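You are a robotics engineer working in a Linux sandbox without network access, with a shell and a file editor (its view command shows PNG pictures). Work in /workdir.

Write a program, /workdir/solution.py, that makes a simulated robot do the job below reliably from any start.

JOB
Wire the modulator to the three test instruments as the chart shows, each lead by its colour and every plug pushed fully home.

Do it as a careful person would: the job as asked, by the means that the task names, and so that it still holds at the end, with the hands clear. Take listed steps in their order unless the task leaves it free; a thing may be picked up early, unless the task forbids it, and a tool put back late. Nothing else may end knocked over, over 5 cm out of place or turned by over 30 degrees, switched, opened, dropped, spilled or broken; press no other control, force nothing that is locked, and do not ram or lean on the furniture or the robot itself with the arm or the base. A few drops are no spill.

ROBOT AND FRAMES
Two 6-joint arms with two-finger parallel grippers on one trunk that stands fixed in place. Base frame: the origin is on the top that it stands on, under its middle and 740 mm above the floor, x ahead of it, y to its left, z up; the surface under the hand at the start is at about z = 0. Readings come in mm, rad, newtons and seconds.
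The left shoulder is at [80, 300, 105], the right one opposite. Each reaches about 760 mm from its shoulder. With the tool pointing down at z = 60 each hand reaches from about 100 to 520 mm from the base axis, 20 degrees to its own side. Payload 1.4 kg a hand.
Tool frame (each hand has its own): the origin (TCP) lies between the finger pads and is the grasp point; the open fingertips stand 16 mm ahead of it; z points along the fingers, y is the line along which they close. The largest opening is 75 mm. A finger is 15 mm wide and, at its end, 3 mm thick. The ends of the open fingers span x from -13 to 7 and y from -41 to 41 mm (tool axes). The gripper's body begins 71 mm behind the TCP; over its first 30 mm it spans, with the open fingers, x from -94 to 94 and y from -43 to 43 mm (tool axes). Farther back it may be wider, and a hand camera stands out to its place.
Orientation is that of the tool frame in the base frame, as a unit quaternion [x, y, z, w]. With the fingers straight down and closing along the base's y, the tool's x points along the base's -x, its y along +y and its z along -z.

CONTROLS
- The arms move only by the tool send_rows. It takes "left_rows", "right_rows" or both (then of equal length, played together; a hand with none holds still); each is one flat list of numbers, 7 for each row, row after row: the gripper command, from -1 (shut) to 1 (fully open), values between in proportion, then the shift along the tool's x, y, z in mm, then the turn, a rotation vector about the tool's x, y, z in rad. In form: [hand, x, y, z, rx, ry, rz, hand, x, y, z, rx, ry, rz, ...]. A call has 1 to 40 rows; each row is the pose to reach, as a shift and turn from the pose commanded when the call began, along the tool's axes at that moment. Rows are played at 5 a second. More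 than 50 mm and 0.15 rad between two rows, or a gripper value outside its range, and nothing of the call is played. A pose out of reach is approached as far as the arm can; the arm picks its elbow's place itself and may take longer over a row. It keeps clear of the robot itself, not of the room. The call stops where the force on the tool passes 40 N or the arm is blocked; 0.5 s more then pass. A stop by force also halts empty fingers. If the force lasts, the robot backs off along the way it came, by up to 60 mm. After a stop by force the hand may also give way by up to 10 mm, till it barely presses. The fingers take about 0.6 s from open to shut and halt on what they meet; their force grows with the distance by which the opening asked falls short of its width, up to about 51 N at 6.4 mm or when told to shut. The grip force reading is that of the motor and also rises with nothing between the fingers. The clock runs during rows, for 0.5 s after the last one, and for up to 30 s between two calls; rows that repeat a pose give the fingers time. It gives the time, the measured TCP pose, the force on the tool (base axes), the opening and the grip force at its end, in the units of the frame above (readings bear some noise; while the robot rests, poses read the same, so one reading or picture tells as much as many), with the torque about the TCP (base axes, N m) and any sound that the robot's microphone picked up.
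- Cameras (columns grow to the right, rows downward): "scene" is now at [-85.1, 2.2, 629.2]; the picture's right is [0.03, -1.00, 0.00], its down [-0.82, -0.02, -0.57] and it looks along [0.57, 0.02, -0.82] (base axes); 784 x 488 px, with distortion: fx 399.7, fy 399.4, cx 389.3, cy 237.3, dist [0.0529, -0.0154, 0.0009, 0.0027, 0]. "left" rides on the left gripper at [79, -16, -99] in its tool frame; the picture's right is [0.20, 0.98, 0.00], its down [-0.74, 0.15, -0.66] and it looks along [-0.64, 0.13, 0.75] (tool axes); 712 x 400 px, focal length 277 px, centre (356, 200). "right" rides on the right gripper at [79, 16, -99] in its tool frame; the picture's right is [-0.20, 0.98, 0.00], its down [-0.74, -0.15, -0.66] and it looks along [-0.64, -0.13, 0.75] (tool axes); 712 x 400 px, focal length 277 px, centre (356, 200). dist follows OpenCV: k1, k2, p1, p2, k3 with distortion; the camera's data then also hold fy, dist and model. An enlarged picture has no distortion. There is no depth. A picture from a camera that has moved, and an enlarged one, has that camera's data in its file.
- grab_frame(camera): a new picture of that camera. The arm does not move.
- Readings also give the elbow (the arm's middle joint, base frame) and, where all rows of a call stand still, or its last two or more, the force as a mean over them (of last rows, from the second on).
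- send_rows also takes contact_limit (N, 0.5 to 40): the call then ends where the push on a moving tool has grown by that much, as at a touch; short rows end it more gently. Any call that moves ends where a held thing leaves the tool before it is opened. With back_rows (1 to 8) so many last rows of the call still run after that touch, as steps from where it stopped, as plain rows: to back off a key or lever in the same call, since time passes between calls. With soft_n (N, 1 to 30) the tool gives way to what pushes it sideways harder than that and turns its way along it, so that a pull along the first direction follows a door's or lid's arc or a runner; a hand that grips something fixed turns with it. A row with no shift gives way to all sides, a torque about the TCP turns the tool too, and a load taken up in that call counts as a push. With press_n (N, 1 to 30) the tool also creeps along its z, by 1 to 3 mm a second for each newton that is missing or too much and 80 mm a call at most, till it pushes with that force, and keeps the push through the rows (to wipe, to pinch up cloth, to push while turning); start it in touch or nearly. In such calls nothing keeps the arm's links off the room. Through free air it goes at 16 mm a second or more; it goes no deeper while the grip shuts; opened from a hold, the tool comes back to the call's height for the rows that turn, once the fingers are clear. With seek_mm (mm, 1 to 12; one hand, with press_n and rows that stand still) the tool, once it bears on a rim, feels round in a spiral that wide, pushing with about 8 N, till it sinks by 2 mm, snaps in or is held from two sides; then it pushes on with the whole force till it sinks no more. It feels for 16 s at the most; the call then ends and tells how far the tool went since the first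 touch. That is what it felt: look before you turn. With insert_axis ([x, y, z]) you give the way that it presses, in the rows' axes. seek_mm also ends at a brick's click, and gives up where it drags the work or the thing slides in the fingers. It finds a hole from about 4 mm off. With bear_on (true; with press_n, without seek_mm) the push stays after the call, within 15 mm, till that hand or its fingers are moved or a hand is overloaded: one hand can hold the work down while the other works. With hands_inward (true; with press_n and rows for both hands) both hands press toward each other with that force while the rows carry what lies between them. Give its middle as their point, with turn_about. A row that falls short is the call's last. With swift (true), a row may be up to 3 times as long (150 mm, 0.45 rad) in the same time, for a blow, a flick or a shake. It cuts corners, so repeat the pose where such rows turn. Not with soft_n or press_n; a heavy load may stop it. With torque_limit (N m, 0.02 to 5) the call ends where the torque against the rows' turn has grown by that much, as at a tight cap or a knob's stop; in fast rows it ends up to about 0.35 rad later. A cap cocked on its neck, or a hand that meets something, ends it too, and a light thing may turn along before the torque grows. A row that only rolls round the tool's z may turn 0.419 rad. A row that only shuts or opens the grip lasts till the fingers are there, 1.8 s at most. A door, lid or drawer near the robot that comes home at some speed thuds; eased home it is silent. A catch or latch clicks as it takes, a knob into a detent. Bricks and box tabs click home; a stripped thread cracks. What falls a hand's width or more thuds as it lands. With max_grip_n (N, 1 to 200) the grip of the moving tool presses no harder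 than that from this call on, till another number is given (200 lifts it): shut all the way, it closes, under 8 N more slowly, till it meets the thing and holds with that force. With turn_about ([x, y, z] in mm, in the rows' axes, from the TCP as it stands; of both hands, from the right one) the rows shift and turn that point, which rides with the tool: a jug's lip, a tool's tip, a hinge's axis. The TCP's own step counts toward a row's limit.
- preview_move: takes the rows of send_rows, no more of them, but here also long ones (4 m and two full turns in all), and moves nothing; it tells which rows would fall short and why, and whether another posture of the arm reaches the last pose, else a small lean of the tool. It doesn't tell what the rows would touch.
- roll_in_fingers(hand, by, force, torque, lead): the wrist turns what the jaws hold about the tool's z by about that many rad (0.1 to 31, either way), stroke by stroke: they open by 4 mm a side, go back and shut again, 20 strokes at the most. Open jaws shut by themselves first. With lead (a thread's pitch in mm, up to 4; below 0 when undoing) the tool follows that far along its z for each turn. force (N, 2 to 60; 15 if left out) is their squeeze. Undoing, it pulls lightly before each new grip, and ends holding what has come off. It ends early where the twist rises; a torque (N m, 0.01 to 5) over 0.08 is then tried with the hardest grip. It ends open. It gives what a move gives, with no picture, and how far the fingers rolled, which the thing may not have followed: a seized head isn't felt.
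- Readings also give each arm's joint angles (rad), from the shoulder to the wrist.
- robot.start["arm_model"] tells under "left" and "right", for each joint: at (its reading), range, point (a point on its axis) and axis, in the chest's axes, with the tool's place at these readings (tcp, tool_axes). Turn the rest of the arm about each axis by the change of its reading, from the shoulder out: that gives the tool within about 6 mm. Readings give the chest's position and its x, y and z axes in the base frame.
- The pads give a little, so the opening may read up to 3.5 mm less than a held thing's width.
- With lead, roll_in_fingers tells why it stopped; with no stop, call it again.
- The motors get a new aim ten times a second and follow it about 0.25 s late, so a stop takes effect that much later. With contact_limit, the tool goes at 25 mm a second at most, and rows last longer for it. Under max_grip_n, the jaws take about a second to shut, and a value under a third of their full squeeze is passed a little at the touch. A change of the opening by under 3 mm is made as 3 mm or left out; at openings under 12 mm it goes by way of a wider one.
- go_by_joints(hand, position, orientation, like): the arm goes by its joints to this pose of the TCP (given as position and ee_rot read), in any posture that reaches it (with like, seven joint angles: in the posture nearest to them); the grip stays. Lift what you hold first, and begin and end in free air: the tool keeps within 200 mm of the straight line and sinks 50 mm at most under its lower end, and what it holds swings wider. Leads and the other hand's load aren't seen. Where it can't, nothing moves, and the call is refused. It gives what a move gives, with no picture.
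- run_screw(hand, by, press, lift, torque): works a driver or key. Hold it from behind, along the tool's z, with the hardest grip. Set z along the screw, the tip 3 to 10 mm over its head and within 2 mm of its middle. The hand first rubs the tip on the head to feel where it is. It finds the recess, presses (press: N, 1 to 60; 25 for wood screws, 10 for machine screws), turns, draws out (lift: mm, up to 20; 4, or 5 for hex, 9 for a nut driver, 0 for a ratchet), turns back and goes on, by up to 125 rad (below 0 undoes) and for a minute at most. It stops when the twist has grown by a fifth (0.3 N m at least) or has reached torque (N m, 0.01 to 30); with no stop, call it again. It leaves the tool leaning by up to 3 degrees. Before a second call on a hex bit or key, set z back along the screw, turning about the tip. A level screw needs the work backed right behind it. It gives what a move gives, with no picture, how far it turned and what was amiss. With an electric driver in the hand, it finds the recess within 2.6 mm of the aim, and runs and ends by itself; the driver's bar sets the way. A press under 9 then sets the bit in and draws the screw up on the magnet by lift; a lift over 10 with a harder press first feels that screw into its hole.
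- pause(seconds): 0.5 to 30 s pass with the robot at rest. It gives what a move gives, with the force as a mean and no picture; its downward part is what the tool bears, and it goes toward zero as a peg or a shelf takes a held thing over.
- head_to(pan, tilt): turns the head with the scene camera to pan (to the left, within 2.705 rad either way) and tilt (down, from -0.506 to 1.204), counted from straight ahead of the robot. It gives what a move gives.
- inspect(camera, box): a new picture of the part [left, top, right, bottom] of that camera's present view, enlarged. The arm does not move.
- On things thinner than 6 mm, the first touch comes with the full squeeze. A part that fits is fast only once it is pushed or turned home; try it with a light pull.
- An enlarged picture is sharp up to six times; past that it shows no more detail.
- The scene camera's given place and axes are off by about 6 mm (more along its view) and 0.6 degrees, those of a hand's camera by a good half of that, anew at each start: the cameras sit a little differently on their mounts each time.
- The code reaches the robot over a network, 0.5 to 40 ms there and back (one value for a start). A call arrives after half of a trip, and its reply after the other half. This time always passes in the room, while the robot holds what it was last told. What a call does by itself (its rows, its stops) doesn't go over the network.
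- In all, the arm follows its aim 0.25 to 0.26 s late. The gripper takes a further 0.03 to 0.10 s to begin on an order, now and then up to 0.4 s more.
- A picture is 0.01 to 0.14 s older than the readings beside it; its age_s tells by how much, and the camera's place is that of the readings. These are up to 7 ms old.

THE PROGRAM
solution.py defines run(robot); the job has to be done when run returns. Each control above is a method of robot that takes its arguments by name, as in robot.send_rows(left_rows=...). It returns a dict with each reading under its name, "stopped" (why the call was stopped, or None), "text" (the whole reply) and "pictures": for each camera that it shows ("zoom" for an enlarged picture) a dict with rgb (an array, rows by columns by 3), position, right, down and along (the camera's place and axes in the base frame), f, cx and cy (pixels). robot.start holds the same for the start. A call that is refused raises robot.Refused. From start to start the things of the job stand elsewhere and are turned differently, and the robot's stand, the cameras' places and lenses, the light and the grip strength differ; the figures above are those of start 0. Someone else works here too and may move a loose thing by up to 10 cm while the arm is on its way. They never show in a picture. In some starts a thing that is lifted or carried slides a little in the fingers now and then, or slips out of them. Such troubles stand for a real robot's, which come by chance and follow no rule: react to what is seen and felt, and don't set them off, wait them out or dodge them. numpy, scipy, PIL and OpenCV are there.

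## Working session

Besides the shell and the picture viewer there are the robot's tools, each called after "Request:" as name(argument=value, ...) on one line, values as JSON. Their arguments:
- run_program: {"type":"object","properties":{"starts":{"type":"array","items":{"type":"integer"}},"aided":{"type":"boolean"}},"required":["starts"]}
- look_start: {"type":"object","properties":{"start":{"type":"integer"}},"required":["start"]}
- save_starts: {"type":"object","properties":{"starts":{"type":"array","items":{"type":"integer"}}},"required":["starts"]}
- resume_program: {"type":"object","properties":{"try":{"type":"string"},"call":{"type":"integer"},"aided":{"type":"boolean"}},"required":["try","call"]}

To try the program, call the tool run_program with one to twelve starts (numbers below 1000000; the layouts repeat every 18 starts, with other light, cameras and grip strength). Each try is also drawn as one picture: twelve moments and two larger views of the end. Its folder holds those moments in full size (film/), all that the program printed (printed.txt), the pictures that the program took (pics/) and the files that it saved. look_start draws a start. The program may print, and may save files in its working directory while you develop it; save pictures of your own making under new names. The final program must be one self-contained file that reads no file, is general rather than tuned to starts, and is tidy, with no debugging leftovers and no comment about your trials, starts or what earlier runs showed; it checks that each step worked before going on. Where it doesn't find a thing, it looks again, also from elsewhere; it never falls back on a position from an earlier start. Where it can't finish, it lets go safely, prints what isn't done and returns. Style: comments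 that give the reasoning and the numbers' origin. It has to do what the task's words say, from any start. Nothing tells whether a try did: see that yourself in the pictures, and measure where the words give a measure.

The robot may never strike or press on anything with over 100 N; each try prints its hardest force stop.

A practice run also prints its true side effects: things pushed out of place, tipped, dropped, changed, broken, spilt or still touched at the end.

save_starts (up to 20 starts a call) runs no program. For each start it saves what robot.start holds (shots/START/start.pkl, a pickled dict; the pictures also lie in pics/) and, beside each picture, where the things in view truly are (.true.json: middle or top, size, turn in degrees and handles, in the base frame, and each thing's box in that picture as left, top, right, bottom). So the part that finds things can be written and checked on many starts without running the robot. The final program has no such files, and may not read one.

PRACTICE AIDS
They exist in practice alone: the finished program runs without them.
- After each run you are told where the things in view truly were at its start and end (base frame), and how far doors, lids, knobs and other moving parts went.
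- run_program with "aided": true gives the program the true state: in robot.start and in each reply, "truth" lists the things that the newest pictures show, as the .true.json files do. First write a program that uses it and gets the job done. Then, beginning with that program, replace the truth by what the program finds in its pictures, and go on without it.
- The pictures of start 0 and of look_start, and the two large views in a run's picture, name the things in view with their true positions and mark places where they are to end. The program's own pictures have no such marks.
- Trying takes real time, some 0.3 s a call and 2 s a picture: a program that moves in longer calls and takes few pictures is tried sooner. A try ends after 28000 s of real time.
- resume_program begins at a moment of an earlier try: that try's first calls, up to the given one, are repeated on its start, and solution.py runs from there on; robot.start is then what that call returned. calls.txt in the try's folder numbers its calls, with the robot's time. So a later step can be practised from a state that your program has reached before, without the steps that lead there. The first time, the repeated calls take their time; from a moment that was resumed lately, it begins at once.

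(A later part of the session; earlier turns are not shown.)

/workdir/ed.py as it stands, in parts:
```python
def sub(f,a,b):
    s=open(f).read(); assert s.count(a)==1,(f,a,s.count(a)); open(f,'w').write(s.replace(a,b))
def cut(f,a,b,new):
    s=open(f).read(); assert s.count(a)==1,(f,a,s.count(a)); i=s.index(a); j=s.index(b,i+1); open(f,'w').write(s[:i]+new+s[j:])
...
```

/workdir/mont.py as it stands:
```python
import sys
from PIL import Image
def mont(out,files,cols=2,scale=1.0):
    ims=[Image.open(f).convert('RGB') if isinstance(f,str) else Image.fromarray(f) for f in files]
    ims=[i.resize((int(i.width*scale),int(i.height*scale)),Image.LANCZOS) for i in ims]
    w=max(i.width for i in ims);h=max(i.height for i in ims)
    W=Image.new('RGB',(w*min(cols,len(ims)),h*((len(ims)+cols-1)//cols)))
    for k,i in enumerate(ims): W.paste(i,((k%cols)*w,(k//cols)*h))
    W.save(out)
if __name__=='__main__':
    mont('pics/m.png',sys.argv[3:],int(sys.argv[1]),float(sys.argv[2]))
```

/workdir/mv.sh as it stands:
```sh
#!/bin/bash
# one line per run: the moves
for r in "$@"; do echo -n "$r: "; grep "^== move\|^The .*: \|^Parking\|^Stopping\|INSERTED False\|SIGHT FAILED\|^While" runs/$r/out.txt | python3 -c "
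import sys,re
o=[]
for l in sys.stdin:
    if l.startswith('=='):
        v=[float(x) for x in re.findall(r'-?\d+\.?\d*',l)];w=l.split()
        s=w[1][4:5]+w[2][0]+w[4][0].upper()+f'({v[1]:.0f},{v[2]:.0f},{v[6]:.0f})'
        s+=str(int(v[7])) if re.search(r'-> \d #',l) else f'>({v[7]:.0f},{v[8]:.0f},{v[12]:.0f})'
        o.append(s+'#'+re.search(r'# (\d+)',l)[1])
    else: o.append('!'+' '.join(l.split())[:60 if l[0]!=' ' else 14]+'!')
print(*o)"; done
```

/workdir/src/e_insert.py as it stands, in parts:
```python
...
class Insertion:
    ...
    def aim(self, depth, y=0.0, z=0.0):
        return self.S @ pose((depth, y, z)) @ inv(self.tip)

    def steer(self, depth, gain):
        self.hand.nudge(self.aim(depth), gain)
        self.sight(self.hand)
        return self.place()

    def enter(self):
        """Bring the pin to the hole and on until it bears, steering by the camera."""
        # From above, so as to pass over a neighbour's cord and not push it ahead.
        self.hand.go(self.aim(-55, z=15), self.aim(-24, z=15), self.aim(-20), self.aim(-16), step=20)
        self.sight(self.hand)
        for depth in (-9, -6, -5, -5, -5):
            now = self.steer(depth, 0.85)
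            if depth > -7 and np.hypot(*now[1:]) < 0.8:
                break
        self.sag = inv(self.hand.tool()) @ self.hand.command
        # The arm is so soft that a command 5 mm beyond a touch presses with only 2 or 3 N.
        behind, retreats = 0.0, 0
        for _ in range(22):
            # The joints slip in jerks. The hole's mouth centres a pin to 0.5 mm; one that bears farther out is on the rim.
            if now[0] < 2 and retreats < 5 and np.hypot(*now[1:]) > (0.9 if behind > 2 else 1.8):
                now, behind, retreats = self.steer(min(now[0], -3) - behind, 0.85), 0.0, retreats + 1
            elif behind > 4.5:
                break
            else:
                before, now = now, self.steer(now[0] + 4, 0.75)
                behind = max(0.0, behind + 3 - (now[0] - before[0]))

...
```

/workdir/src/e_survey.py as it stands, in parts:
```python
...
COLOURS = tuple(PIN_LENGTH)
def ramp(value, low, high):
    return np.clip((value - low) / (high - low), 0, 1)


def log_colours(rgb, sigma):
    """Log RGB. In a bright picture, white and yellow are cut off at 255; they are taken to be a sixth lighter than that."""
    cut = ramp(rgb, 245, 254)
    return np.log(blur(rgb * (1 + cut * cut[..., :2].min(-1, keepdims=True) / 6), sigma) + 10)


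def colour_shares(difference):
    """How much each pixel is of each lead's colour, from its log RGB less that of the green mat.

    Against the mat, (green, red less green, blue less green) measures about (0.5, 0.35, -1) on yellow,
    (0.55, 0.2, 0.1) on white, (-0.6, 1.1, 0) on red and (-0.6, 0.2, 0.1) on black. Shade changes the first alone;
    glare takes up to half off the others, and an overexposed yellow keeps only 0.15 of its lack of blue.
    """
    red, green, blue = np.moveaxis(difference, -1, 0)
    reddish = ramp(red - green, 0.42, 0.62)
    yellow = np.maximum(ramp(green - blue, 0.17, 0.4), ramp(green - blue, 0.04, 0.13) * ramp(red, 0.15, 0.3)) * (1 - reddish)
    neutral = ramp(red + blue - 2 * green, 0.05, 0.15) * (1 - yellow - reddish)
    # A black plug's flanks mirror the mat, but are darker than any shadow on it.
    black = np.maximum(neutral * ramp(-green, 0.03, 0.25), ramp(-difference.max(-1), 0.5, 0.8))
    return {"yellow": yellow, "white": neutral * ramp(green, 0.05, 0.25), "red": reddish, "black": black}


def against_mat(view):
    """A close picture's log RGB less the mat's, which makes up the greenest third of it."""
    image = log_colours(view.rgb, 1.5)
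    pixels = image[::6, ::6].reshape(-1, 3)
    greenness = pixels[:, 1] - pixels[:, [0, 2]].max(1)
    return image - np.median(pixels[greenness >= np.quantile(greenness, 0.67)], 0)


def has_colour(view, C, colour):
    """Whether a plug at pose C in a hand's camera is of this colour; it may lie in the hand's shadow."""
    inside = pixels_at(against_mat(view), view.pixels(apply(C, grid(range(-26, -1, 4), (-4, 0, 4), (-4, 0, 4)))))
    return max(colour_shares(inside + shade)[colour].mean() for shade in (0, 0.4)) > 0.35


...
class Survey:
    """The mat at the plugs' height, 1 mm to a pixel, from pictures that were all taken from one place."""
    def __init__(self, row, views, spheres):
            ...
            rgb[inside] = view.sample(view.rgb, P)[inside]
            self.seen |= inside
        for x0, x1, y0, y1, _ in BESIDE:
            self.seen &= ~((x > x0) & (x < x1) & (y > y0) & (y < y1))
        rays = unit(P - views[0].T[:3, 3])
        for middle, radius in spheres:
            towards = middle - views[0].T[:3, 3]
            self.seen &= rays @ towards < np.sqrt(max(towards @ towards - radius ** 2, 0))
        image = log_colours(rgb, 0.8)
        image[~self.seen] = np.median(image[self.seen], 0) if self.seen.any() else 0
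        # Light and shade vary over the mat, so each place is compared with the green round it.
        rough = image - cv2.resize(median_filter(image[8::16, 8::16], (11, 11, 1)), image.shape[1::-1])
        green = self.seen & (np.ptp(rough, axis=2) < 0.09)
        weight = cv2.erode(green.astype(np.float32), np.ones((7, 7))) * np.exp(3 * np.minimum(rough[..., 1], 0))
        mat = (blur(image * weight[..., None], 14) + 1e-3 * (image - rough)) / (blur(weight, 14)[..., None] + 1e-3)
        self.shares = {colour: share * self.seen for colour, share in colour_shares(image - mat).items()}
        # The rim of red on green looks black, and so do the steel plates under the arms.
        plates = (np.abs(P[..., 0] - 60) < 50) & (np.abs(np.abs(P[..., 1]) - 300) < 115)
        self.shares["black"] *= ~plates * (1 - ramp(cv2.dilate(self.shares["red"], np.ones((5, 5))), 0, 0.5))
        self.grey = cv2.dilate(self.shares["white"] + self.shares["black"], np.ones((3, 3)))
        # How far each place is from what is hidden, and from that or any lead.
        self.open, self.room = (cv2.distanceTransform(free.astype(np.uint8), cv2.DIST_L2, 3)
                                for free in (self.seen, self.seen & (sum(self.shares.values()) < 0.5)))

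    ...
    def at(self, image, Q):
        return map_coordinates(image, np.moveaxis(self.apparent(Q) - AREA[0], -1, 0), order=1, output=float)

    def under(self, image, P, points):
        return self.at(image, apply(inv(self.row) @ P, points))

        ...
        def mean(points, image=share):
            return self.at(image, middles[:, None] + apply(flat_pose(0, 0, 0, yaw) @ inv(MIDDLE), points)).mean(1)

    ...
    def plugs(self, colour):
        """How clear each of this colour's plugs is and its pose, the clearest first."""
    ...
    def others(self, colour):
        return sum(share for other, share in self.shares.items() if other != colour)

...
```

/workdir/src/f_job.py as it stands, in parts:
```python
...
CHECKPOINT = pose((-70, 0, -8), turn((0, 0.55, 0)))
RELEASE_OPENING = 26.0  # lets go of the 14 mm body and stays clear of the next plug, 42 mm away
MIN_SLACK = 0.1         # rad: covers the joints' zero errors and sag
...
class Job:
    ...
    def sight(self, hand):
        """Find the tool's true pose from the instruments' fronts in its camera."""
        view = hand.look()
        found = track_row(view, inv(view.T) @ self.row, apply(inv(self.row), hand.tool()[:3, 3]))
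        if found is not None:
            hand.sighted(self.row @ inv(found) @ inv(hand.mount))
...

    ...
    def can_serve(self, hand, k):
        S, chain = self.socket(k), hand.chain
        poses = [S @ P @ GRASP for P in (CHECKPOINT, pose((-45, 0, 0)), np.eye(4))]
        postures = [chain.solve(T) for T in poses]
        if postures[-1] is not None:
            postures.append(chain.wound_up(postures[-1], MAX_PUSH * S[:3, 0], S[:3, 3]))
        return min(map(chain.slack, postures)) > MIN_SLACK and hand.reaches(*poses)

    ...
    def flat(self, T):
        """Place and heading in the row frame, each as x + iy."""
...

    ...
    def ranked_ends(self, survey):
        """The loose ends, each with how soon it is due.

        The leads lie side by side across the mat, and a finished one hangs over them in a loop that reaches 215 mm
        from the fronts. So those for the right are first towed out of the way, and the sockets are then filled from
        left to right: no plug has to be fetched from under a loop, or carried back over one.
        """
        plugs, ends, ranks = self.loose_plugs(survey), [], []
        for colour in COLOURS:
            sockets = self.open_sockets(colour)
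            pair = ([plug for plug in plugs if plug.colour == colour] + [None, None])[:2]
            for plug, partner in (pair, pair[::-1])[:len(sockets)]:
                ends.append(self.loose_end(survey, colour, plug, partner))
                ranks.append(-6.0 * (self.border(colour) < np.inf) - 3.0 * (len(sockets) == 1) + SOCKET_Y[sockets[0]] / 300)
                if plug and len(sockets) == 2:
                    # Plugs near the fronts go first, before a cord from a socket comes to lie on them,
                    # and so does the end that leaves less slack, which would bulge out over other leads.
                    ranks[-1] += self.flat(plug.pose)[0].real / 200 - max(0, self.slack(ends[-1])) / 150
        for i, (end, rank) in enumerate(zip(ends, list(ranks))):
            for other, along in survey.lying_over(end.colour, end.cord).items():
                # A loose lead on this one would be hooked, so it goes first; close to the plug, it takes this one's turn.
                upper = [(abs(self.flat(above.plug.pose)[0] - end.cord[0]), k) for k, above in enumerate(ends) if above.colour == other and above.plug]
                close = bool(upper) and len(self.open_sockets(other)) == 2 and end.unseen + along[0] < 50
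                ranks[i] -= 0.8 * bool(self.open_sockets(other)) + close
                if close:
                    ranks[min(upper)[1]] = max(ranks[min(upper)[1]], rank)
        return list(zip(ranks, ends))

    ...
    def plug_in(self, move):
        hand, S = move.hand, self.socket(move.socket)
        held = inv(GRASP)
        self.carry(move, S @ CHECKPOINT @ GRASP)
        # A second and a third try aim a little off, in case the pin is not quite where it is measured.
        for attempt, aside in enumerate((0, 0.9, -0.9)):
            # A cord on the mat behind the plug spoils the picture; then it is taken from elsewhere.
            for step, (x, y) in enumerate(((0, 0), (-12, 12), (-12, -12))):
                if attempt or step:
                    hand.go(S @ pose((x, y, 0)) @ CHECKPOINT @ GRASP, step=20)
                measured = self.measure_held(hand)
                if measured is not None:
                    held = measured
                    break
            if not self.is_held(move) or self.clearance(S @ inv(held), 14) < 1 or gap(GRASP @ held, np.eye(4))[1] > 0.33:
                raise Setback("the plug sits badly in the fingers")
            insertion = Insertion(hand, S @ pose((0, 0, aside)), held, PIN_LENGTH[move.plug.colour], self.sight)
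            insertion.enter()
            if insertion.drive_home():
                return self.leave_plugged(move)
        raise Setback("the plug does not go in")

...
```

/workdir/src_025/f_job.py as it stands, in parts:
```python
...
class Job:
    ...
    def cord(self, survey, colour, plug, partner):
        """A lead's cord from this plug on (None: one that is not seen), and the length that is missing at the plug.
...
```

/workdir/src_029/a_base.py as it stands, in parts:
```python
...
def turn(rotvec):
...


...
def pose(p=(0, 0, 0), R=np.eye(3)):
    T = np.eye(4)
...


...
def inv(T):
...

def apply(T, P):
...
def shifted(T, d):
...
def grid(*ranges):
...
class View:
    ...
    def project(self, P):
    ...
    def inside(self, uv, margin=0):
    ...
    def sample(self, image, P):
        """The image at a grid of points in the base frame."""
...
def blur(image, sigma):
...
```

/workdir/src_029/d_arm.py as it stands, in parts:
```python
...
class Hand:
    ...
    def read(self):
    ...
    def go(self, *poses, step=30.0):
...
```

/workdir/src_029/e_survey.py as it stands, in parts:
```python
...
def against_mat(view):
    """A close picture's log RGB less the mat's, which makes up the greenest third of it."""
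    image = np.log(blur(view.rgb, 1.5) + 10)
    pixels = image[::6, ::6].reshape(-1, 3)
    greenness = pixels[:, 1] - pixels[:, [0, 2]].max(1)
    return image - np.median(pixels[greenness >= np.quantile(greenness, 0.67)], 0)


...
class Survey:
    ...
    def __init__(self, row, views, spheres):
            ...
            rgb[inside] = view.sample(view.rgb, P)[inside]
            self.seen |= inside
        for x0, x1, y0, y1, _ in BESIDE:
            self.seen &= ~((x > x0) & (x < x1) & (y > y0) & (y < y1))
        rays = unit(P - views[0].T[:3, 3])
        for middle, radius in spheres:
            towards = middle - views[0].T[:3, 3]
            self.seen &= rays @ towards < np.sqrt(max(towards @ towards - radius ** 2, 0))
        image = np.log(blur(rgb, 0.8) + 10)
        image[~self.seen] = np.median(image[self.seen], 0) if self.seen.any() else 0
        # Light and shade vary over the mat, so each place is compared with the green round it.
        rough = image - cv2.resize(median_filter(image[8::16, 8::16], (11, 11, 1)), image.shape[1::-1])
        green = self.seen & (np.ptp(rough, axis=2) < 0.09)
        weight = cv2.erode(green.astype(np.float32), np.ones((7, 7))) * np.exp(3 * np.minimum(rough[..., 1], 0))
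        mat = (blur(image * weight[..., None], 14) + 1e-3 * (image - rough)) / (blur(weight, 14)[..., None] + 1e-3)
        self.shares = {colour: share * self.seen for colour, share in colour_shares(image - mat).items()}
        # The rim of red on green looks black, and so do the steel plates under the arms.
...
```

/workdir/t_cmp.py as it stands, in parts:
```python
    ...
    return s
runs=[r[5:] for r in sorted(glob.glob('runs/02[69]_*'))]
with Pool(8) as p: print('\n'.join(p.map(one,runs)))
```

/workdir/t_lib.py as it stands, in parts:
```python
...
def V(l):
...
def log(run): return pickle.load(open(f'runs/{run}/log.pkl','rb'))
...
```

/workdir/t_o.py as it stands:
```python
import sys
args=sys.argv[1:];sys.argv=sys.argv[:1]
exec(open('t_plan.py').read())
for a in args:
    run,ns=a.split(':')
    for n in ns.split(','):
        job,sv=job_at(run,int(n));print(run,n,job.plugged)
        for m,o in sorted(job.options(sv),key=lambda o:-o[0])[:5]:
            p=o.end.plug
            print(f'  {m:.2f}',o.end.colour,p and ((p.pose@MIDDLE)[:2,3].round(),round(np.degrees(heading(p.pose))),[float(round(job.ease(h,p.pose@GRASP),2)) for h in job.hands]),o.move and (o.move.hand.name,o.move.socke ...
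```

View /workdir/pics/m.png

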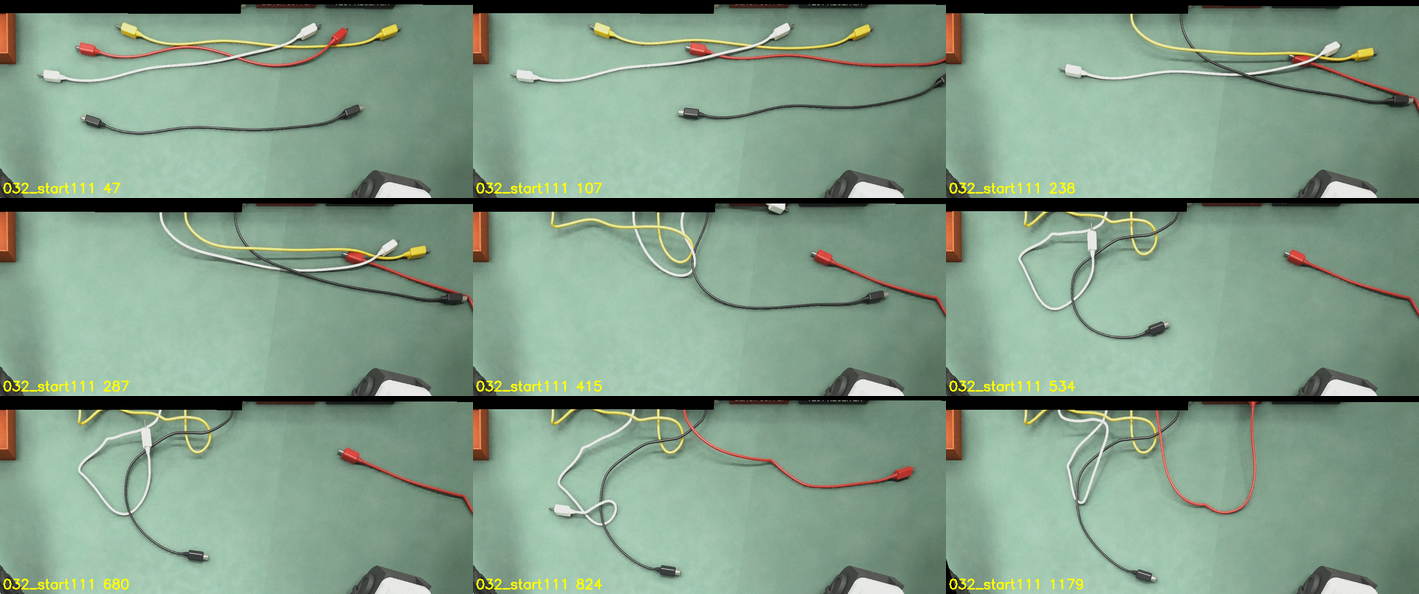

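```bash
cd /workdir && sed -i 's/\[:5\]:/[:9]:/' t_o.py && python3 t_o.py 032_start111:107; python3 t_plan.py 032_start111:107; grep "^loose\|cpu" runs/032_start111/out.txt | sed -n 5,8p | cut -c1-250; ./mv.sh 026_start3; python3 t_pull.py 032_start111:107:yellow 032_start111:107:white | cut -c1-150
```

```text
032_start111 107 {}
  0.86 black (array([269., -57.]), 82, [-1.0, 0.61]) ('right', 5) 
  -1.00 yellow (array([420., 106.]), 71, [-1.0, 0.99]) ('right', 3) 
  -1.12 white None None draws
  -1.53 yellow (array([420., 106.]), 71, [-1.0, 0.99]) None 
  -1.99 white (array([ 421., -221.]), -62, [0.51, 0.44]) ('left', 1) 
  -2.46 white (array([ 421., -221.]), -62, [0.51, 0.44]) None 
  -3.62 white None None draws
  -4.04 black (array([269., -57.]), 82, [-1.0, 0.61]) ('right', 8) 
  -4.04 yellow (array([ 418., -367.]), -69, [-1.0, 0.73]) None 
032_start111 107 1.6 ('black', '[268.7 -56.9   7. ] [ 0.   0.  82.1]', 'right', 5, False)
loose y[420. 106.]/71/0.94 y[ 418. -367.]/-69/0.92 w[ 421. -221.]/-62/0.85 r[386. -68.]/79/0.84 r[ 377. -543.]/-72/0.84 b[269. -57.]/82/0.91 b[ 334. -520.]/-56/0.89 # 109
  cpu 1.2 # 111
loose y[420. 106.]/71/0.96 y[ 418. -367.]/-69/0.93 w[ 421. -220.]/-61/0.82 w[339. 246.]/83/0.28 r[ 377. -543.]/-73/0.87 r[385. -68.]/79/0.83 b[ 325. -484.]/-71/0.90 # 154
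  cpu 1.4 # 159
026_start3: TbR(250,-290,-65)>(288,-519,-64)#59 TrR(385,-271,-49)>(328,-519,-82)#76 yR(397,102,72)3#90 wR(394,-214,-60)2#129 wL(305,233,118)>(209,-28,-126)#173 wL(219,-24,-90)1#187 yR(392,-360,-75)>(288,-254,-90)#235 yL(304,-275,-42)0#249 rR(360,-52,75)4#289 bR(214,-50,71)5#330 bR(277,-468,-74)8#366 rR(323,-439,-71)7#402
[465.2 -80.3]
END ((-44.80108581019073+186.0834184958022j), np.complex128(0.32403545148709556+0.9460449387738165j)) 80 0 pinned 0
85 (-48-287j) holds 5 cost 49 goal (-70-400j) end (-63+81j) rem 27 ('right', np.complex128(-70-400j))
2 (-58+153j) holds 2 cost 76 goal (-110+100j) end (-86+127j) rem 4 ('right', np.complex128(-110+100j))
5 (-64+139j) holds 2 cost 80 goal (-130+120j) end (-86+145j) rem 4 ('right', np.complex128(-130+120j))
8 (-67+124j) holds 2 cost 87 goal (-130+60j) end (-88+110j) rem 2 ('right', np.complex128(-130+60j))
11 (-68+109j) holds 4 cost 93 goal (-150+80j) end (-85+126j) rem 5 ('left', np.complex128(-150+80j))
14 (-69+94j) holds 4 cost 98 goal (-130+40j) end (-75+117j) rem 15 ('left', np.complex128(-130+40j))
17 (-68+79j) holds 4 cost 104 goal (-110+40j) end (-60+138j) rem 30 ('right', np.complex128(-110+40j))
20 (-67+65j) holds 4 cost 105 goal (-70+20j) end (-55+144j) rem 35 ('right', np.complex128(-70+20j))
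23 (-65+50j) holds 4 cost 100 goal (-70+20j) end (-51+158j) rem 39 ('right', np.complex128(-70+20j))
38 (-66-25j) holds 3 cost 112 goal (-70-60j) end (-53+153j) rem 37 ('right', np.complex128(-70-60j))
74 (-75-204j) holds 4 cost 92 goal (-70-360j) end (-66+35j) rem 24 ('right', np.complex128(-70-360j))
77 (-73-219j) holds 4 cost 80 goal (-70-320j) end (-63+90j) rem 27 ('right', np.complex128(-70-320j))
END ((-47.80131543766254-286.5074529508903j), np.complex128(0.36413563171846497-0.9313459302069207j)) 80 0 pinned 0
85 (-45+186j) holds 6 cost 42 goal (-90+300j) end (-70-179j) rem 20 ('left', np.complex128(-90+300j))
5 (-69-240j) holds 3 cost 86 goal (-130-120j) end (-107-165j) rem 0 ('right', np.complex128(-130-120j))
8 (-72-226j) holds 4 cost 94 goal (-110-160j) end (-79-218j) rem 11 ('right', np.complex128(-110-160j))
11 (-74-211j) holds 4 cost 96 goal (-110-160j) end (-71-230j) rem 19 ('right', np.complex128(-110-160j))
47 (-66-32j) holds 3 cost 112 goal (-110+20j) end (-63-232j) rem 29 ('right', np.complex128(-110+20j))
50 (-65-17j) holds 3 cost 110 goal (-110+40j) end (-64-228j) rem 26 ('right', np.complex128(-110+40j))
62 (-64+43j) holds 4 cost 123 goal (-130+80j) end (-62-237j) rem 35 ('right', np.complex128(-130+80j))
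65 (-66+58j) holds 4 cost 122 goal (-130+100j) end (-63-234j) rem 31 ('right', np.complex128(-130+100j))
68 (-67+73j) holds 4 cost 96 goal (-90+240j) end (-72-124j) rem 18 ('left', np.complex128(-90+240j))
71 (-69+88j) holds 4 cost 90 goal (-70+240j) end (-71-140j) rem 19 ('left', np.complex128(-70+240j))
74 (-69+103j) holds 4 cost 84 goal (-70+260j) end (-71-135j) rem 19 ('left', np.complex128(-70+260j))
77 (-68+118j) holds 4 cost 75 goal (-70+240j) end (-70-170j) rem 20 ('left', np.complex128(-70+240j))
[465.2 -80.3]
END ((-44.05068502604638-140.17688581149866j), np.complex128(0.47096663450182263-0.8821510240236796j)) 80 0 pinned 0
38 (-105+64j) holds 4 cost 108 goal (-130+100j) end (-60-103j) rem 30 ('left', np.complex128(-130+100j))
41 (-106+79j) holds 4 cost 107 goal (-130+120j) end (-61-99j) rem 29 ('left', np.complex128(-130+120j))
44 (-107+94j) holds 4 cost 108 goal (-130+120j) end (-55-112j) rem 35 ('left', np.complex128(-130+120j))
47 (-109+109j) holds 4 cost 95 goal (-110+220j) end (-81-38j) rem 9 ('left', np.complex128(-110+220j))
50 (-110+124j) holds 4 cost 95 goal (-110+240j) end (-82-33j) rem 8 ('left', np.complex128(-110+240j))
53 (-112+139j) holds 4 cost 98 goal (-130+260j) end (-84-26j) rem 6 ('left', np.complex128(-130+260j))
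56 (-114+154j) holds 4 cost 90 goal (-130+200j) end (-62-97j) rem 28 ('left', np.complex128(-130+200j))
59 (-117+169j) holds 3 cost 85 goal (-130+220j) end (-64-92j) rem 26 ('left', np.complex128(-130+220j))
62 (-121+183j) holds 3 cost 86 goal (-130+240j) end (-66-88j) rem 24 ('left', np.complex128(-130+240j))
65 (-125+198j) holds 3 cost 89 goal (-150+320j) end (-85-24j) rem 5 ('left', np.complex128(-150+320j))
68 (-129+212j) holds 3 cost 81 goal (-150+240j) end (-56-110j) rem 34 ('left', np.complex128(-150+240j))
71 (-132+227j) holds 3 cost 80 goal (-150+260j) end (-58-107j) rem 32 ('left', np.complex128(-150+260j))
74 (-134+242j) holds 3 cost 76 goal (-170+360j) end (-84-25j) rem 6 ('left', np.complex128(-170+360j))
77 (-135+256j) holds 4 cost 76 goal (-190+360j) end (-82-34j) rem 8 ('left', np.complex128(-190+360j))
END None 80 0.0 pinned 5.0
85 (-44-140j) holds 3 cost 55 goal (-110-260j) end (-121+178j) rem 0 ('right', np.complex128(-110-260j))
8 (-132+227j) holds 3 cost 62 goal (-110+160j) end (-126+224j) rem 0 ('left', np.complex128(-110+160j))
11 (-129+212j) holds 3 cost 60 goal (-110+140j) end (-127+219j) rem 0 ('left', np.complex128(-110+140j))
14 (-125+198j) holds 3 cost 65 goal (-130+120j) end (-132+216j) rem 0 ('left', np.complex128(-130+120j))
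17 (-121+183j) holds 3 cost 69 goal (-130+100j) end (-130+211j) rem 0 ('left', np.complex128(-130+100j))
20 (-117+169j) holds 3 cost 70 goal (-130+100j) end (-131+226j) rem 0 ('left', np.complex128(-130+100j))
23 (-114+154j) holds 4 cost 67 goal (-130+80j) end (-130+221j) rem 0 ('left', np.complex128(-130+80j))
26 (-112+139j) holds 4 cost 65 goal (-110+60j) end (-127+215j) rem 0 ('left', np.complex128(-110+60j))
29 (-110+124j) holds 4 cost 67 goal (-110+40j) end (-127+210j) rem 0 ('left', np.complex128(-110+40j))
32 (-109+109j) holds 4 cost 68 goal (-110+40j) end (-129+225j) rem 0 ('left', np.complex128(-110+40j))
35 (-107+94j) holds 4 cost 64 goal (-110+20j) end (-128+220j) rem 0 ('right', np.complex128(-110+20j))
38 (-106+79j) holds 4 cost 63 goal (-110+0j) end (-127+215j) rem 0 ('right', np.complex128(-110+0j))
41 (-105+64j) holds 4 cost 66 goal (-110-20j) end (-126+210j) rem 0 ('right', np.complex128(-110-20j))
```

```bash
cd /workdir && python3 t_sh.py 032_start111:107,47 | sed 's/np.float64//g'; cat > t_px2.py <<'EOF'
import sys,glob
a=sys.argv[1:];sys.argv=sys.argv[:1]
exec(open('t_lib.py').read())
run,n,x,y,c=a[0],int(a[1]),float(a[2]),float(a[3]),a[4]
L=[l for l in log(run) if l['tag']=='tile'];g=min({l['group'] for l in L},key=lambda g:abs(g-n));T=[l for l in L if l['group']==g]
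row=T[0]['row'];q=apply(inv(row),(x,y,7));X,Y=np.meshgrid(q[0]+np.arange(30,-30,-.2),q[1]+np.arange(50,-50,-.2),indexing='ij');Q=np.stack([X,Y,0*X+7],-1);P=apply(row,Q)
rgb=np.zeros(P.shape,np.float32)
for l in T:
    v=V(l);m=v.inside(v.project(P),2);rgb[m]=v.sample(v.rgb,P)[m]
sv=Survey(row,[V(l) for l in T],T[0]['spheres'])
im=sum(sv.at(sv.shares[c],Q)[...,None]*np.array(v) for c,v in dict(yellow=(255,220,0),white=(255,255,255),red=(255,0,0),black=(60,90,255)).items())
mont('pics/m.png',[rgb.astype(np.uint8),im.clip(0,255).astype(np.uint8)],2,1)
print(rgb[90:220:10,250].round().T)
EOF
python3 t_px2.py 032_start111 107 339 246 white
```

```text
107 {'yellow': [((0.94), [420.0, 106.0]), ((0.92), [418.0, -367.0]), ((0.34), [390.0, -190.0]), ((0.23), [388.0, -211.0])], 'white': [((0.85), [421.0, -221.0])], 'red': [((0.84), [386.0, -68.0]), ((0.84), [377.0, -543.0]), ((0.25), [372.0, -119.0])], 'black': [((0.91), [269.0, -57.0]), ((0.89), [334.0, -520.0])]}
47 {'yellow': [((0.99), [420.0, 106.0]), ((0.94), [418.0, -368.0]), ((0.41), [394.0, -143.0]), ((0.3), [391.0, -191.0]), ((0.27), [390.0, -227.0]), ((0.26), [397.0, -312.0]), ((0.23), [394.0, -287.0])], 'white': [((0.82), [421.0, -220.0]), ((0.25), [338.0, 246.0])], 'red': [((0.98), [385.0, 180.0]), ((0.8), [410.0, -277.0]), ((0.2), [389.0, 16.0])], 'black': [((0.97), [253.0, 170.0]), ((0.9), [271.0, -296.0])]}
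[[158. 158. 206. 234. 230. 230. 232. 233. 233. 230. 183. 171. 148.]
 [194. 192. 221. 235. 230. 229. 233. 234. 232. 234. 194. 183. 164.]
 [171. 170. 208. 234. 232. 231. 231. 232. 232. 228. 179. 169. 148.]]
```

View /workdir/pics/m.png

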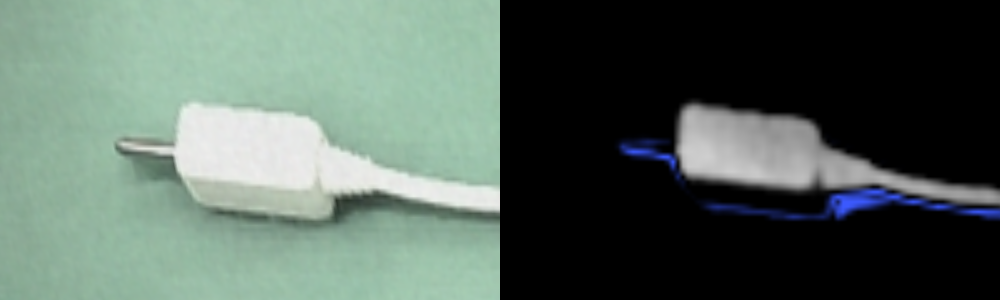

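```bash
cd /workdir && cat > t_tops.py <<'EOF'
import sys,glob
from multiprocessing import Pool
sys.argv=sys.argv[:1]
exec(open('t_lib.py').read())
cs=colour_shares;K={}
def colour_shares(d): K['d']=d;return cs(d)
lc=log_colours
def one(run):
    global log_colours
    L=[l for l in log(run) if l['tag']=='tile'];G=sorted({l['group'] for l in L});res={c:[] for c in COLOURS}
    for g in G[:5:2]:
        T=[l for l in L if l['group']==g];vs=[V(l) for l in T]
        log_colours=lc;a=Survey(T[0]['row'],vs,T[0]['spheres'])
        log_colours=lambda rgb,s:np.log(blur(rgb,s)+10);Survey(T[0]['row'],vs,T[0]['spheres']);d=K['d']
        for c in ('yellow','white','black'):
            for s,P in a.plugs(c)[:2-sum(v==c for v in T[0]['plugged'].values())]:
                if s>(.24 if c=='white' else .6): res[c].append([np.median(a.under(d[...,k],P,grid(range(-20,-7,2),(-2,0,2),(7,)))) for k in range(3)])
    y,w,b=(np.array(res[c]) for c in ('yellow','white','black'))
    return f"{run[4:]} y g-b {(y[:,1]-y[:,2]).min():.2f} r {y[:,0].min():.2f} | w g-b {(w[:,1]-w[:,2]).max():.2f} rb {(w[:,0]+w[:,2]).min()/2:.2f} g {w[:,1].min():.2f} | b rb {(b[:,0]+b[:,2]).max()/2:.2f}"
runs=[r[5:] for r in sorted(glob.glob('runs/032_*')+glob.glob('runs/026_start[39]')+glob.glob('runs/026_start16')+glob.glob('runs/029_start2[35]'))]
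with Pool(2) as p: print('\n'.join(p.map(one,runs)))
EOF
python3 t_tops.py
```

```text
start16 y g-b 0.23 r 0.38 | w g-b -0.13 rb 0.34 g 0.18 | b rb -0.44
start3 y g-b 0.64 r 0.70 | w g-b -0.09 rb 0.45 g 0.29 | b rb -0.37
start9 y g-b 0.38 r 0.53 | w g-b -0.12 rb 0.36 g 0.23 | b rb -0.20
start23 y g-b 0.41 r 0.55 | w g-b -0.13 rb 0.57 g 0.42 | b rb -0.39
start25 y g-b 0.46 r 0.58 | w g-b -0.07 rb 0.39 g 0.26 | b rb -0.12
start100 y g-b 0.36 r 0.55 | w g-b -0.13 rb 0.54 g 0.40 | b rb -0.18
start104 y g-b 0.13 r 0.42 | w g-b -0.10 rb 0.37 g 0.22 | b rb -0.40
start105 y g-b 0.77 r 0.63 | w g-b -0.15 rb 0.25 g 0.09 | b rb -0.44
start108 y g-b 0.13 r 0.44 | w g-b -0.13 rb 0.35 g 0.19 | b rb -0.42
start111 y g-b 0.20 r 0.51 | w g-b -0.11 rb 0.33 g 0.17 | b rb -0.40
start127 y g-b 0.78 r 0.67 | w g-b -0.05 rb 0.60 g 0.45 | b rb -0.30
start135 y g-b 0.84 r 0.71 | w g-b -0.11 rb 0.53 g 0.38 | b rb -0.19
start137 y g-b 0.49 r 0.60 | w g-b -0.13 rb 0.63 g 0.45 | b rb -0.47
start20 y g-b 0.39 r 0.22 | w g-b -0.15 rb 0.48 g 0.33 | b rb -0.36
start24 y g-b 0.33 r 0.45 | w g-b -0.08 rb 0.41 g 0.27 | b rb -0.27
start29 y g-b 0.05 r 0.35 | w g-b -0.17 rb 0.26 g 0.10 | b rb -0.30
start30 y g-b 0.88 r 0.81 | w g-b -0.09 rb 0.69 g 0.55 | b rb -0.13
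```

```bash
cd /workdir && python3 - <<'EOF'
exec(open('ed.py').read())
S='src/e_survey.py'
cut(S,'def log_colours(','def against_mat(','''def colour_shares(difference):
    """How much each pixel is of each lead's colour, from its log RGB less that of the green mat.

    Against the mat, (green, red less green, blue less green) measures about (0.5, 0.35, -1) on yellow,
    (0.55, 0.2, 0.1) on white, (-0.6, 1.1, 0) on red and (-0.6, 0.2, 0.1) on black. Shade changes the first alone,
    and glare takes up to half off the others. Overexposed, yellow fades to (0.15, 0.2, -0.05) and white to (0.1, 0.2, 0.1).
    """
    red, green, blue = np.moveaxis(difference, -1, 0)
    reddish = ramp(red - green, 0.42, 0.62)
    faded = ramp(green - blue, -0.03, 0.05) * ramp(red - green, 0.04, 0.1) * ramp(red, 0.15, 0.3)
    yellow = np.maximum(ramp(green - blue, 0.17, 0.4), faded) * (1 - reddish)
    neutral = ramp(red + blue - 2 * green, 0.05, 0.15) * (1 - yellow - reddish)
    # A black plug's flanks mirror the mat, but are darker than any shadow on it.
    black = np.maximum(neutral * ramp(-green, 0.03, 0.25), ramp(-difference.max(-1), 0.5, 0.8))
    return {"yellow": yellow, "white": neutral * ramp(red + blue, 0.16, 0.44), "red": reddish, "black": black}


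''')
sub(S,"image = log_colours(view.rgb, 1.5)","image = np.log(blur(view.rgb, 1.5) + 10)")
sub(S,"image = log_colours(rgb, 0.8)","image = np.log(blur(rgb, 0.8) + 10)")
sub(S,"for shade in (0, 0.4))","for shade in (0, 0.28))")
EOF
sed -i "s#glob.glob('runs/02\[69\]_\*')#glob.glob('runs/032_*')+glob.glob('runs/026_start1[46]')+glob.glob('runs/026_start[39]')+glob.glob('runs/029_start2[35]')#; s/Pool(8)/Pool(2)/" t_cmp.py; python3 t_cmp.py; python3 t_sh.py 032_start111:107 029_start29:261 032_start135:70 032_start127:100 >/dev/null
```

```text
026_start14 y 0.82/0.47 0.82/0.45 w 0.79/0.00 0.92/0.00
026_start16 y 0.97/0.00 0.97/0.00 w 0.40/0.00 0.78/0.00
026_start3 y 0.91/0.42 0.91/0.40 w 0.70/0.00 0.85/0.00
026_start9 y 0.96/0.00 0.96/0.00 w 0.54/0.00 0.65/0.00
029_start23 y 0.97/0.00 0.97/0.00 w 0.85/0.00 0.89/0.00
029_start25 y 0.95/0.00 0.95/0.00 w 0.64/0.00 0.86/0.00
032_start100 y 1.00/0.24 1.00/0.24 w 0.83/0.00 0.86/0.00
032_start104 y 0.88/0.40 0.89/0.42 w 0.45/0.00 0.87/0.00
032_start105 y 0.00/0.00 0.00/0.00 w 0.00/0.00 0.91/0.00
032_start108 y 0.71/0.00 0.97/0.00 w 0.42/0.00 0.92/0.00
032_start111 y 0.94/0.41 0.94/0.40 w 0.23/0.00 0.82/0.00
032_start127 y 0.99/0.00 0.99/0.00 w 0.80/0.00 0.86/0.00
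032_start135 y 0.95/0.00 0.96/0.00 w 0.57/0.00 0.71/0.00
032_start137 y 1.00/0.00 1.00/0.00 w 0.86/0.00 0.89/0.00
032_start20 y 0.81/0.35 0.81/0.35 w 0.89/0.00 0.90/0.22
032_start24 y 0.89/0.00 0.89/0.00 w 0.79/0.00 0.85/0.00
032_start29 y 0.00/0.00 0.96/0.00 w 0.49/0.00 0.92/0.00
032_start30 y 0.93/0.00 0.93/0.00 w 0.88/0.00 0.92/0.00
```

View /workdir/pics/m.png

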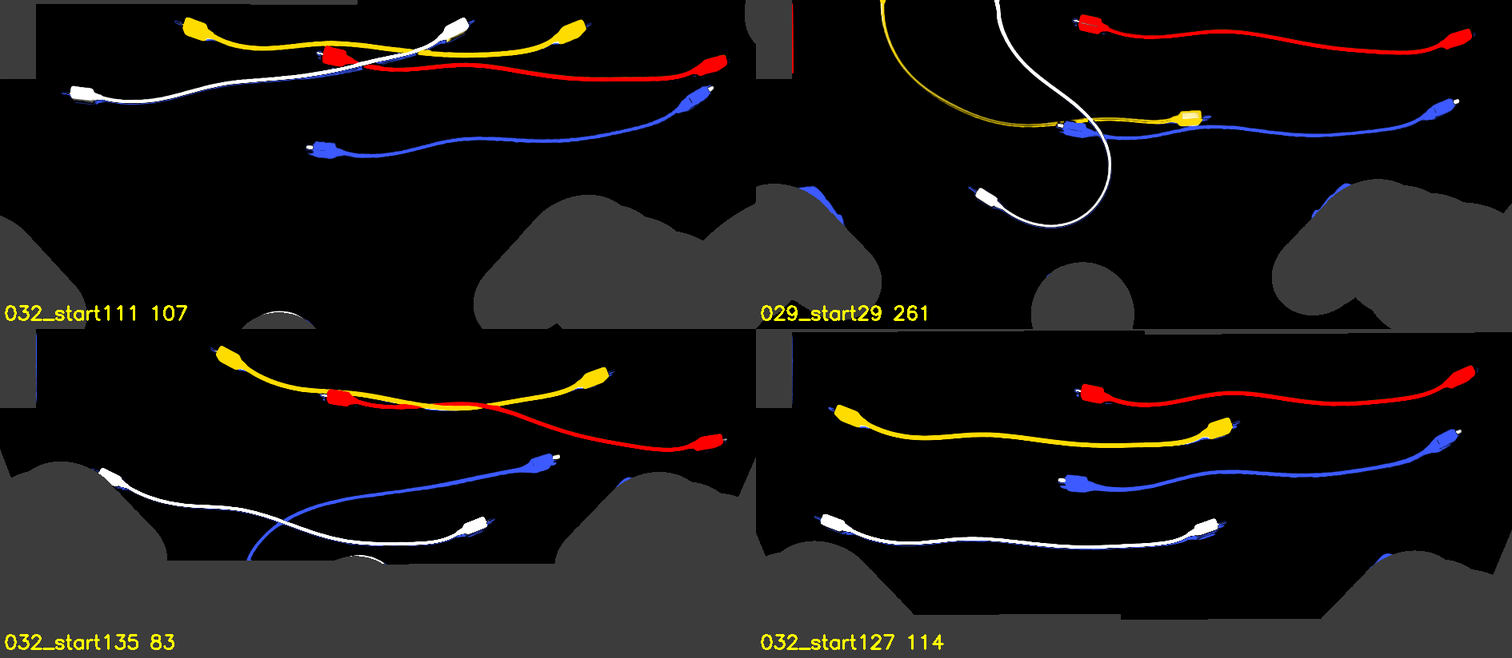

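```bash
cd /workdir && python3 - <<'EOF'
exec(open('ed.py').read())
sub('src/e_survey.py',"ramp(red, 0.15, 0.3)","ramp(red, 0.1, 0.2)")
EOF
./mv.sh 032_start105 032_start137;python3 t_top.py 032_start105:50,80,120,170,220,300
```

```text
032_start105: TrR(298,-250,-64)>(316,-486,-68)#68 TbR(243,-202,-63)>(276,-486,-67)#111 wR(191,168,67)2#131 yR(370,-345,-55)3#178 CwL(205,-104,-114)>(199,35,-89)#250 CyR(220,30,95)>(219,-45,89)#273 wL(192,-131,-38)>(178,-175,-36)#323 wL(180,-174,-38)1#347 yR(214,8,75)>(200,200,18)#413 yL(189,187,52)>(280,250,18)#459 yL(277,250,33)0#478 TbR(273,-440,-74)>(256,-485,-76)#542 rR(279,37,82)4#563 !INSERTED False! bR(260,-12,75)5#655 rR(301,-383,-66)7#699 bR(248,-389,-61)8#743
032_start137: CrR(349,-263,97)>(339,-441,87)#48 TbR(227,-227,-67)>(260,-502,-67)#84 !The black plug: out of reach! TbR(227,-227,-67)>(260,-502,-67)#119 !The black plug: out of reach! yL(350,301,59)0#128 TwR(178,-215,-67)>(239,-362,-54)#211 wR(242,-367,-54)2#229 yL(243,-174,-75)3#287 wR(141,126,38)>(275,134,18)#350 wL(276,137,8)1#369 rR(365,-34,76)4#414 bL(227,-227,-67)5#456 rR(336,-410,-65)7#508 CbR(199,26,96)>(317,-201,117)#556 bR(280,-83,102)8#584 bL(311,-178,146)>(216,-42,108)#667 bR(217,-36,121)5#691
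```

View /workdir/pics/m.png

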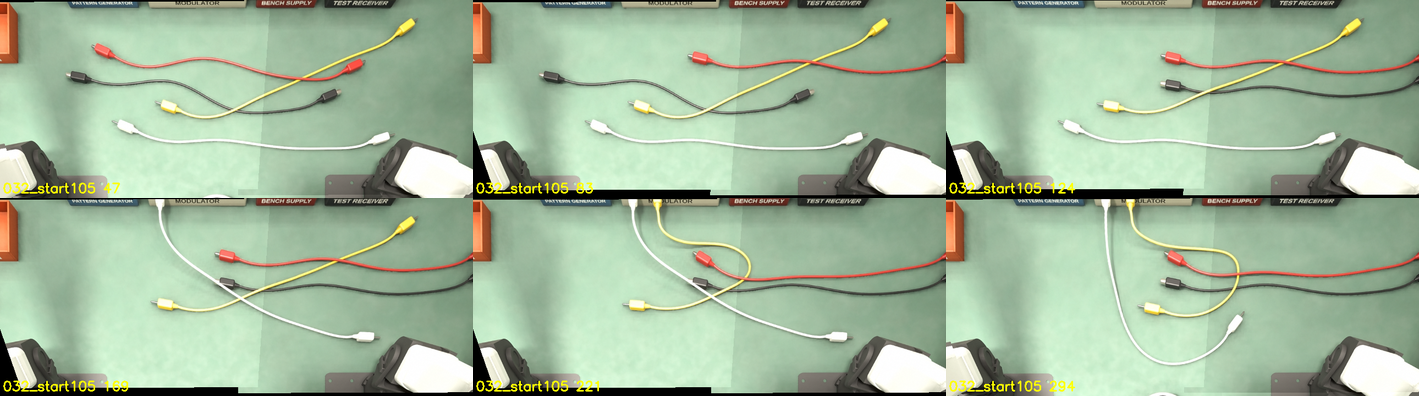

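```bash
cd /workdir && cat > t_ex.py <<'EOF'
import sys,glob
sys.argv=sys.argv[:1]
exec(open('t_lib.py').read())
ims=[]
for run in ('032_start105','032_start29','032_start135','032_start111'):
    L=log(run);T=[l for l in L if l['tag']=='tile'][:6]+[l for l in L if l['tag']=='chart'][:1]+[l for l in L if l['tag']=='seat'][-2:]
    s=run
    for l in T:
        v=V(l);P=apply(l['row'],grid((-30,-40,-50,-60,-70),(-45,-40,-35),(0,)));m=v.inside(v.project(P),3)
        s+=f" | {l['tag'][0]} mean {v.rgb.mean():.0f} mat {np.median(v.sample(v.rgb,P[None])[0][m,1]) if m.any() else 0:.0f}"
    print(s)
    if len(ims)<4: ims+=[V(l).rgb.astype(np.uint8) for l in T[:2]]
mont('pics/m.png',ims,4,.5)
EOF
python3 t_ex.py; python3 t_px2.py 032_start105 47 218 80 yellow >/tmp/o; cat /tmp/o
```

```text
032_start105 | t mean 152 mat 194 | t mean 185 mat 214 | t mean 163 mat 219 | t mean 184 mat 214 | t mean 152 mat 194 | t mean 185 mat 214 | c mean 180 mat 0 | s mean 155 mat 228 | s mean 147 mat 0
032_start29 | t mean 161 mat 209 | t mean 188 mat 218 | t mean 162 mat 201 | t mean 188 mat 210 | t mean 161 mat 200 | t mean 189 mat 210 | c mean 188 mat 0 | s mean 150 mat 0 | s mean 153 mat 230
032_start135 | t mean 132 mat 168 | t mean 130 mat 151 | t mean 128 mat 169 | t mean 132 mat 153 | t mean 132 mat 168 | t mean 130 mat 151 | c mean 140 mat 0
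032_start111 | t mean 131 mat 167 | t mean 163 mat 174 | t mean 121 mat 152 | t mean 159 mat 173 | t mean 131 mat 167 | t mean 163 mat 174 | c mean 155 mat 0 | s mean 120 mat 176 | s mean 112 mat 175
[[255. 254. 255. 255. 255. 255. 255. 240. 209. 141. 162. 173. 178.]
 [255. 254. 254. 255. 255. 255. 250. 202. 192. 162. 188. 202. 210.]
 [230. 236. 237. 237. 243. 231. 120.  51.  95. 135. 159. 172. 178.]]
```

View /workdir/pics/m.png

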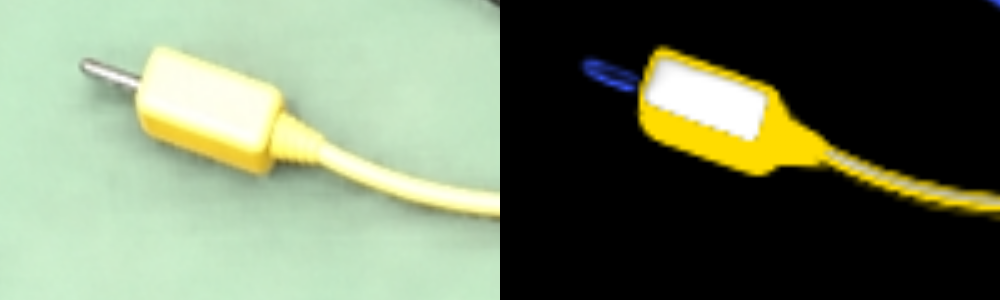

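```bash
cd /workdir && python3 - <<'EOF'
exec(open('ed.py').read())
S='src/e_survey.py'
sub(S,'''        # The rim of red on green''','''        # Glare may bleach the top of a yellow plug (under 400 square mm) to white, but leaves it a yellow rim.
        _, labels, stats, _ = cv2.connectedComponentsWithStats((self.shares["yellow"] < 0.25).astype(np.uint8), connectivity=4)
        bleached = self.shares["white"] * ((labels == 0) | (stats[labels, cv2.CC_STAT_AREA] < 400))
        self.shares["yellow"] += bleached
        self.shares["white"] -= bleached
        # The rim of red on green''')
sub(J,'''                upper = [(abs(self.flat(above.plug.pose)[0] - end.cord[0]), k) for k, above in enumerate(ends) if above.colour == other and above.plug]
''','''                upper = [(abs(self.flat(above.plug.pose)[0] - end.cord[0]), k) for k, above in enumerate(ends)
                         if above.colour == other and above.plug and any(np.abs(above.cord - end.cord[0]) < 60)]
''')
sub(J,'''RELEASE_OPENING = 26.0 ''','''# From there it rises and comes to the socket from above, so as to pass over a neighbour's cord and not push it ahead.
APPROACH = [shifted(CHECKPOINT, (4, 0, 20)), pose((-40, 0, 10), turn((0, 0.1, 0))), pose((-34, 0, 0))]
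RELEASE_OPENING = 26.0 ''')
sub(J,"for P in (CHECKPOINT, pose((-45, 0, 0)), np.eye(4))]","for P in (CHECKPOINT, *APPROACH, pose((-45, 0, 0)), np.eye(4))]")
sub(J,'''            insertion.enter()
''','''            hand.go(*(S @ P @ inv(held) for P in APPROACH), insertion.aim(-16), step=20)
            insertion.enter()
''')
I='src/e_insert.py'
cut(I,'''        # From above, so as''','''        self.sight(self.hand)
        for depth''','')
EOF
python3 t_sh.py 032_start105:47,169,294 029_start29:261 | sed 's/np.float64//g' | cut -c1-170
```

```text
47 {'yellow': [((0.98), [370.0, -345.0]), ((0.92), [225.0, 89.0])], 'white': [((0.97), [166.0, -297.0]), ((0.91), [191.0, 167.0])], 'red': [((0.96), [298.0, -250.0]), ((0
169 {'yellow': [((0.98), [370.0, -345.0]), ((0.89), [226.0, 94.0])], 'white': [((0.95), [167.0, -269.0])], 'red': [((0.98), [312.0, -19.0]), ((0.83), [319.0, -480.0])], '
294 {'yellow': [((0.91), [218.0, 21.0])], 'white': [((1.0), [191.0, -130.0])], 'red': [((0.93), [308.0, -22.0]), ((0.84), [319.0, -480.0])], 'black': [((0.98), [279.0, -4
261 {'yellow': [((0.98), [246.0, -134.0])], 'white': [((0.91), [146.0, 120.0])], 'red': [((0.94), [362.0, -10.0]), ((0.84), [347.0, -469.0])], 'black': [((0.99), [259.0, 
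```

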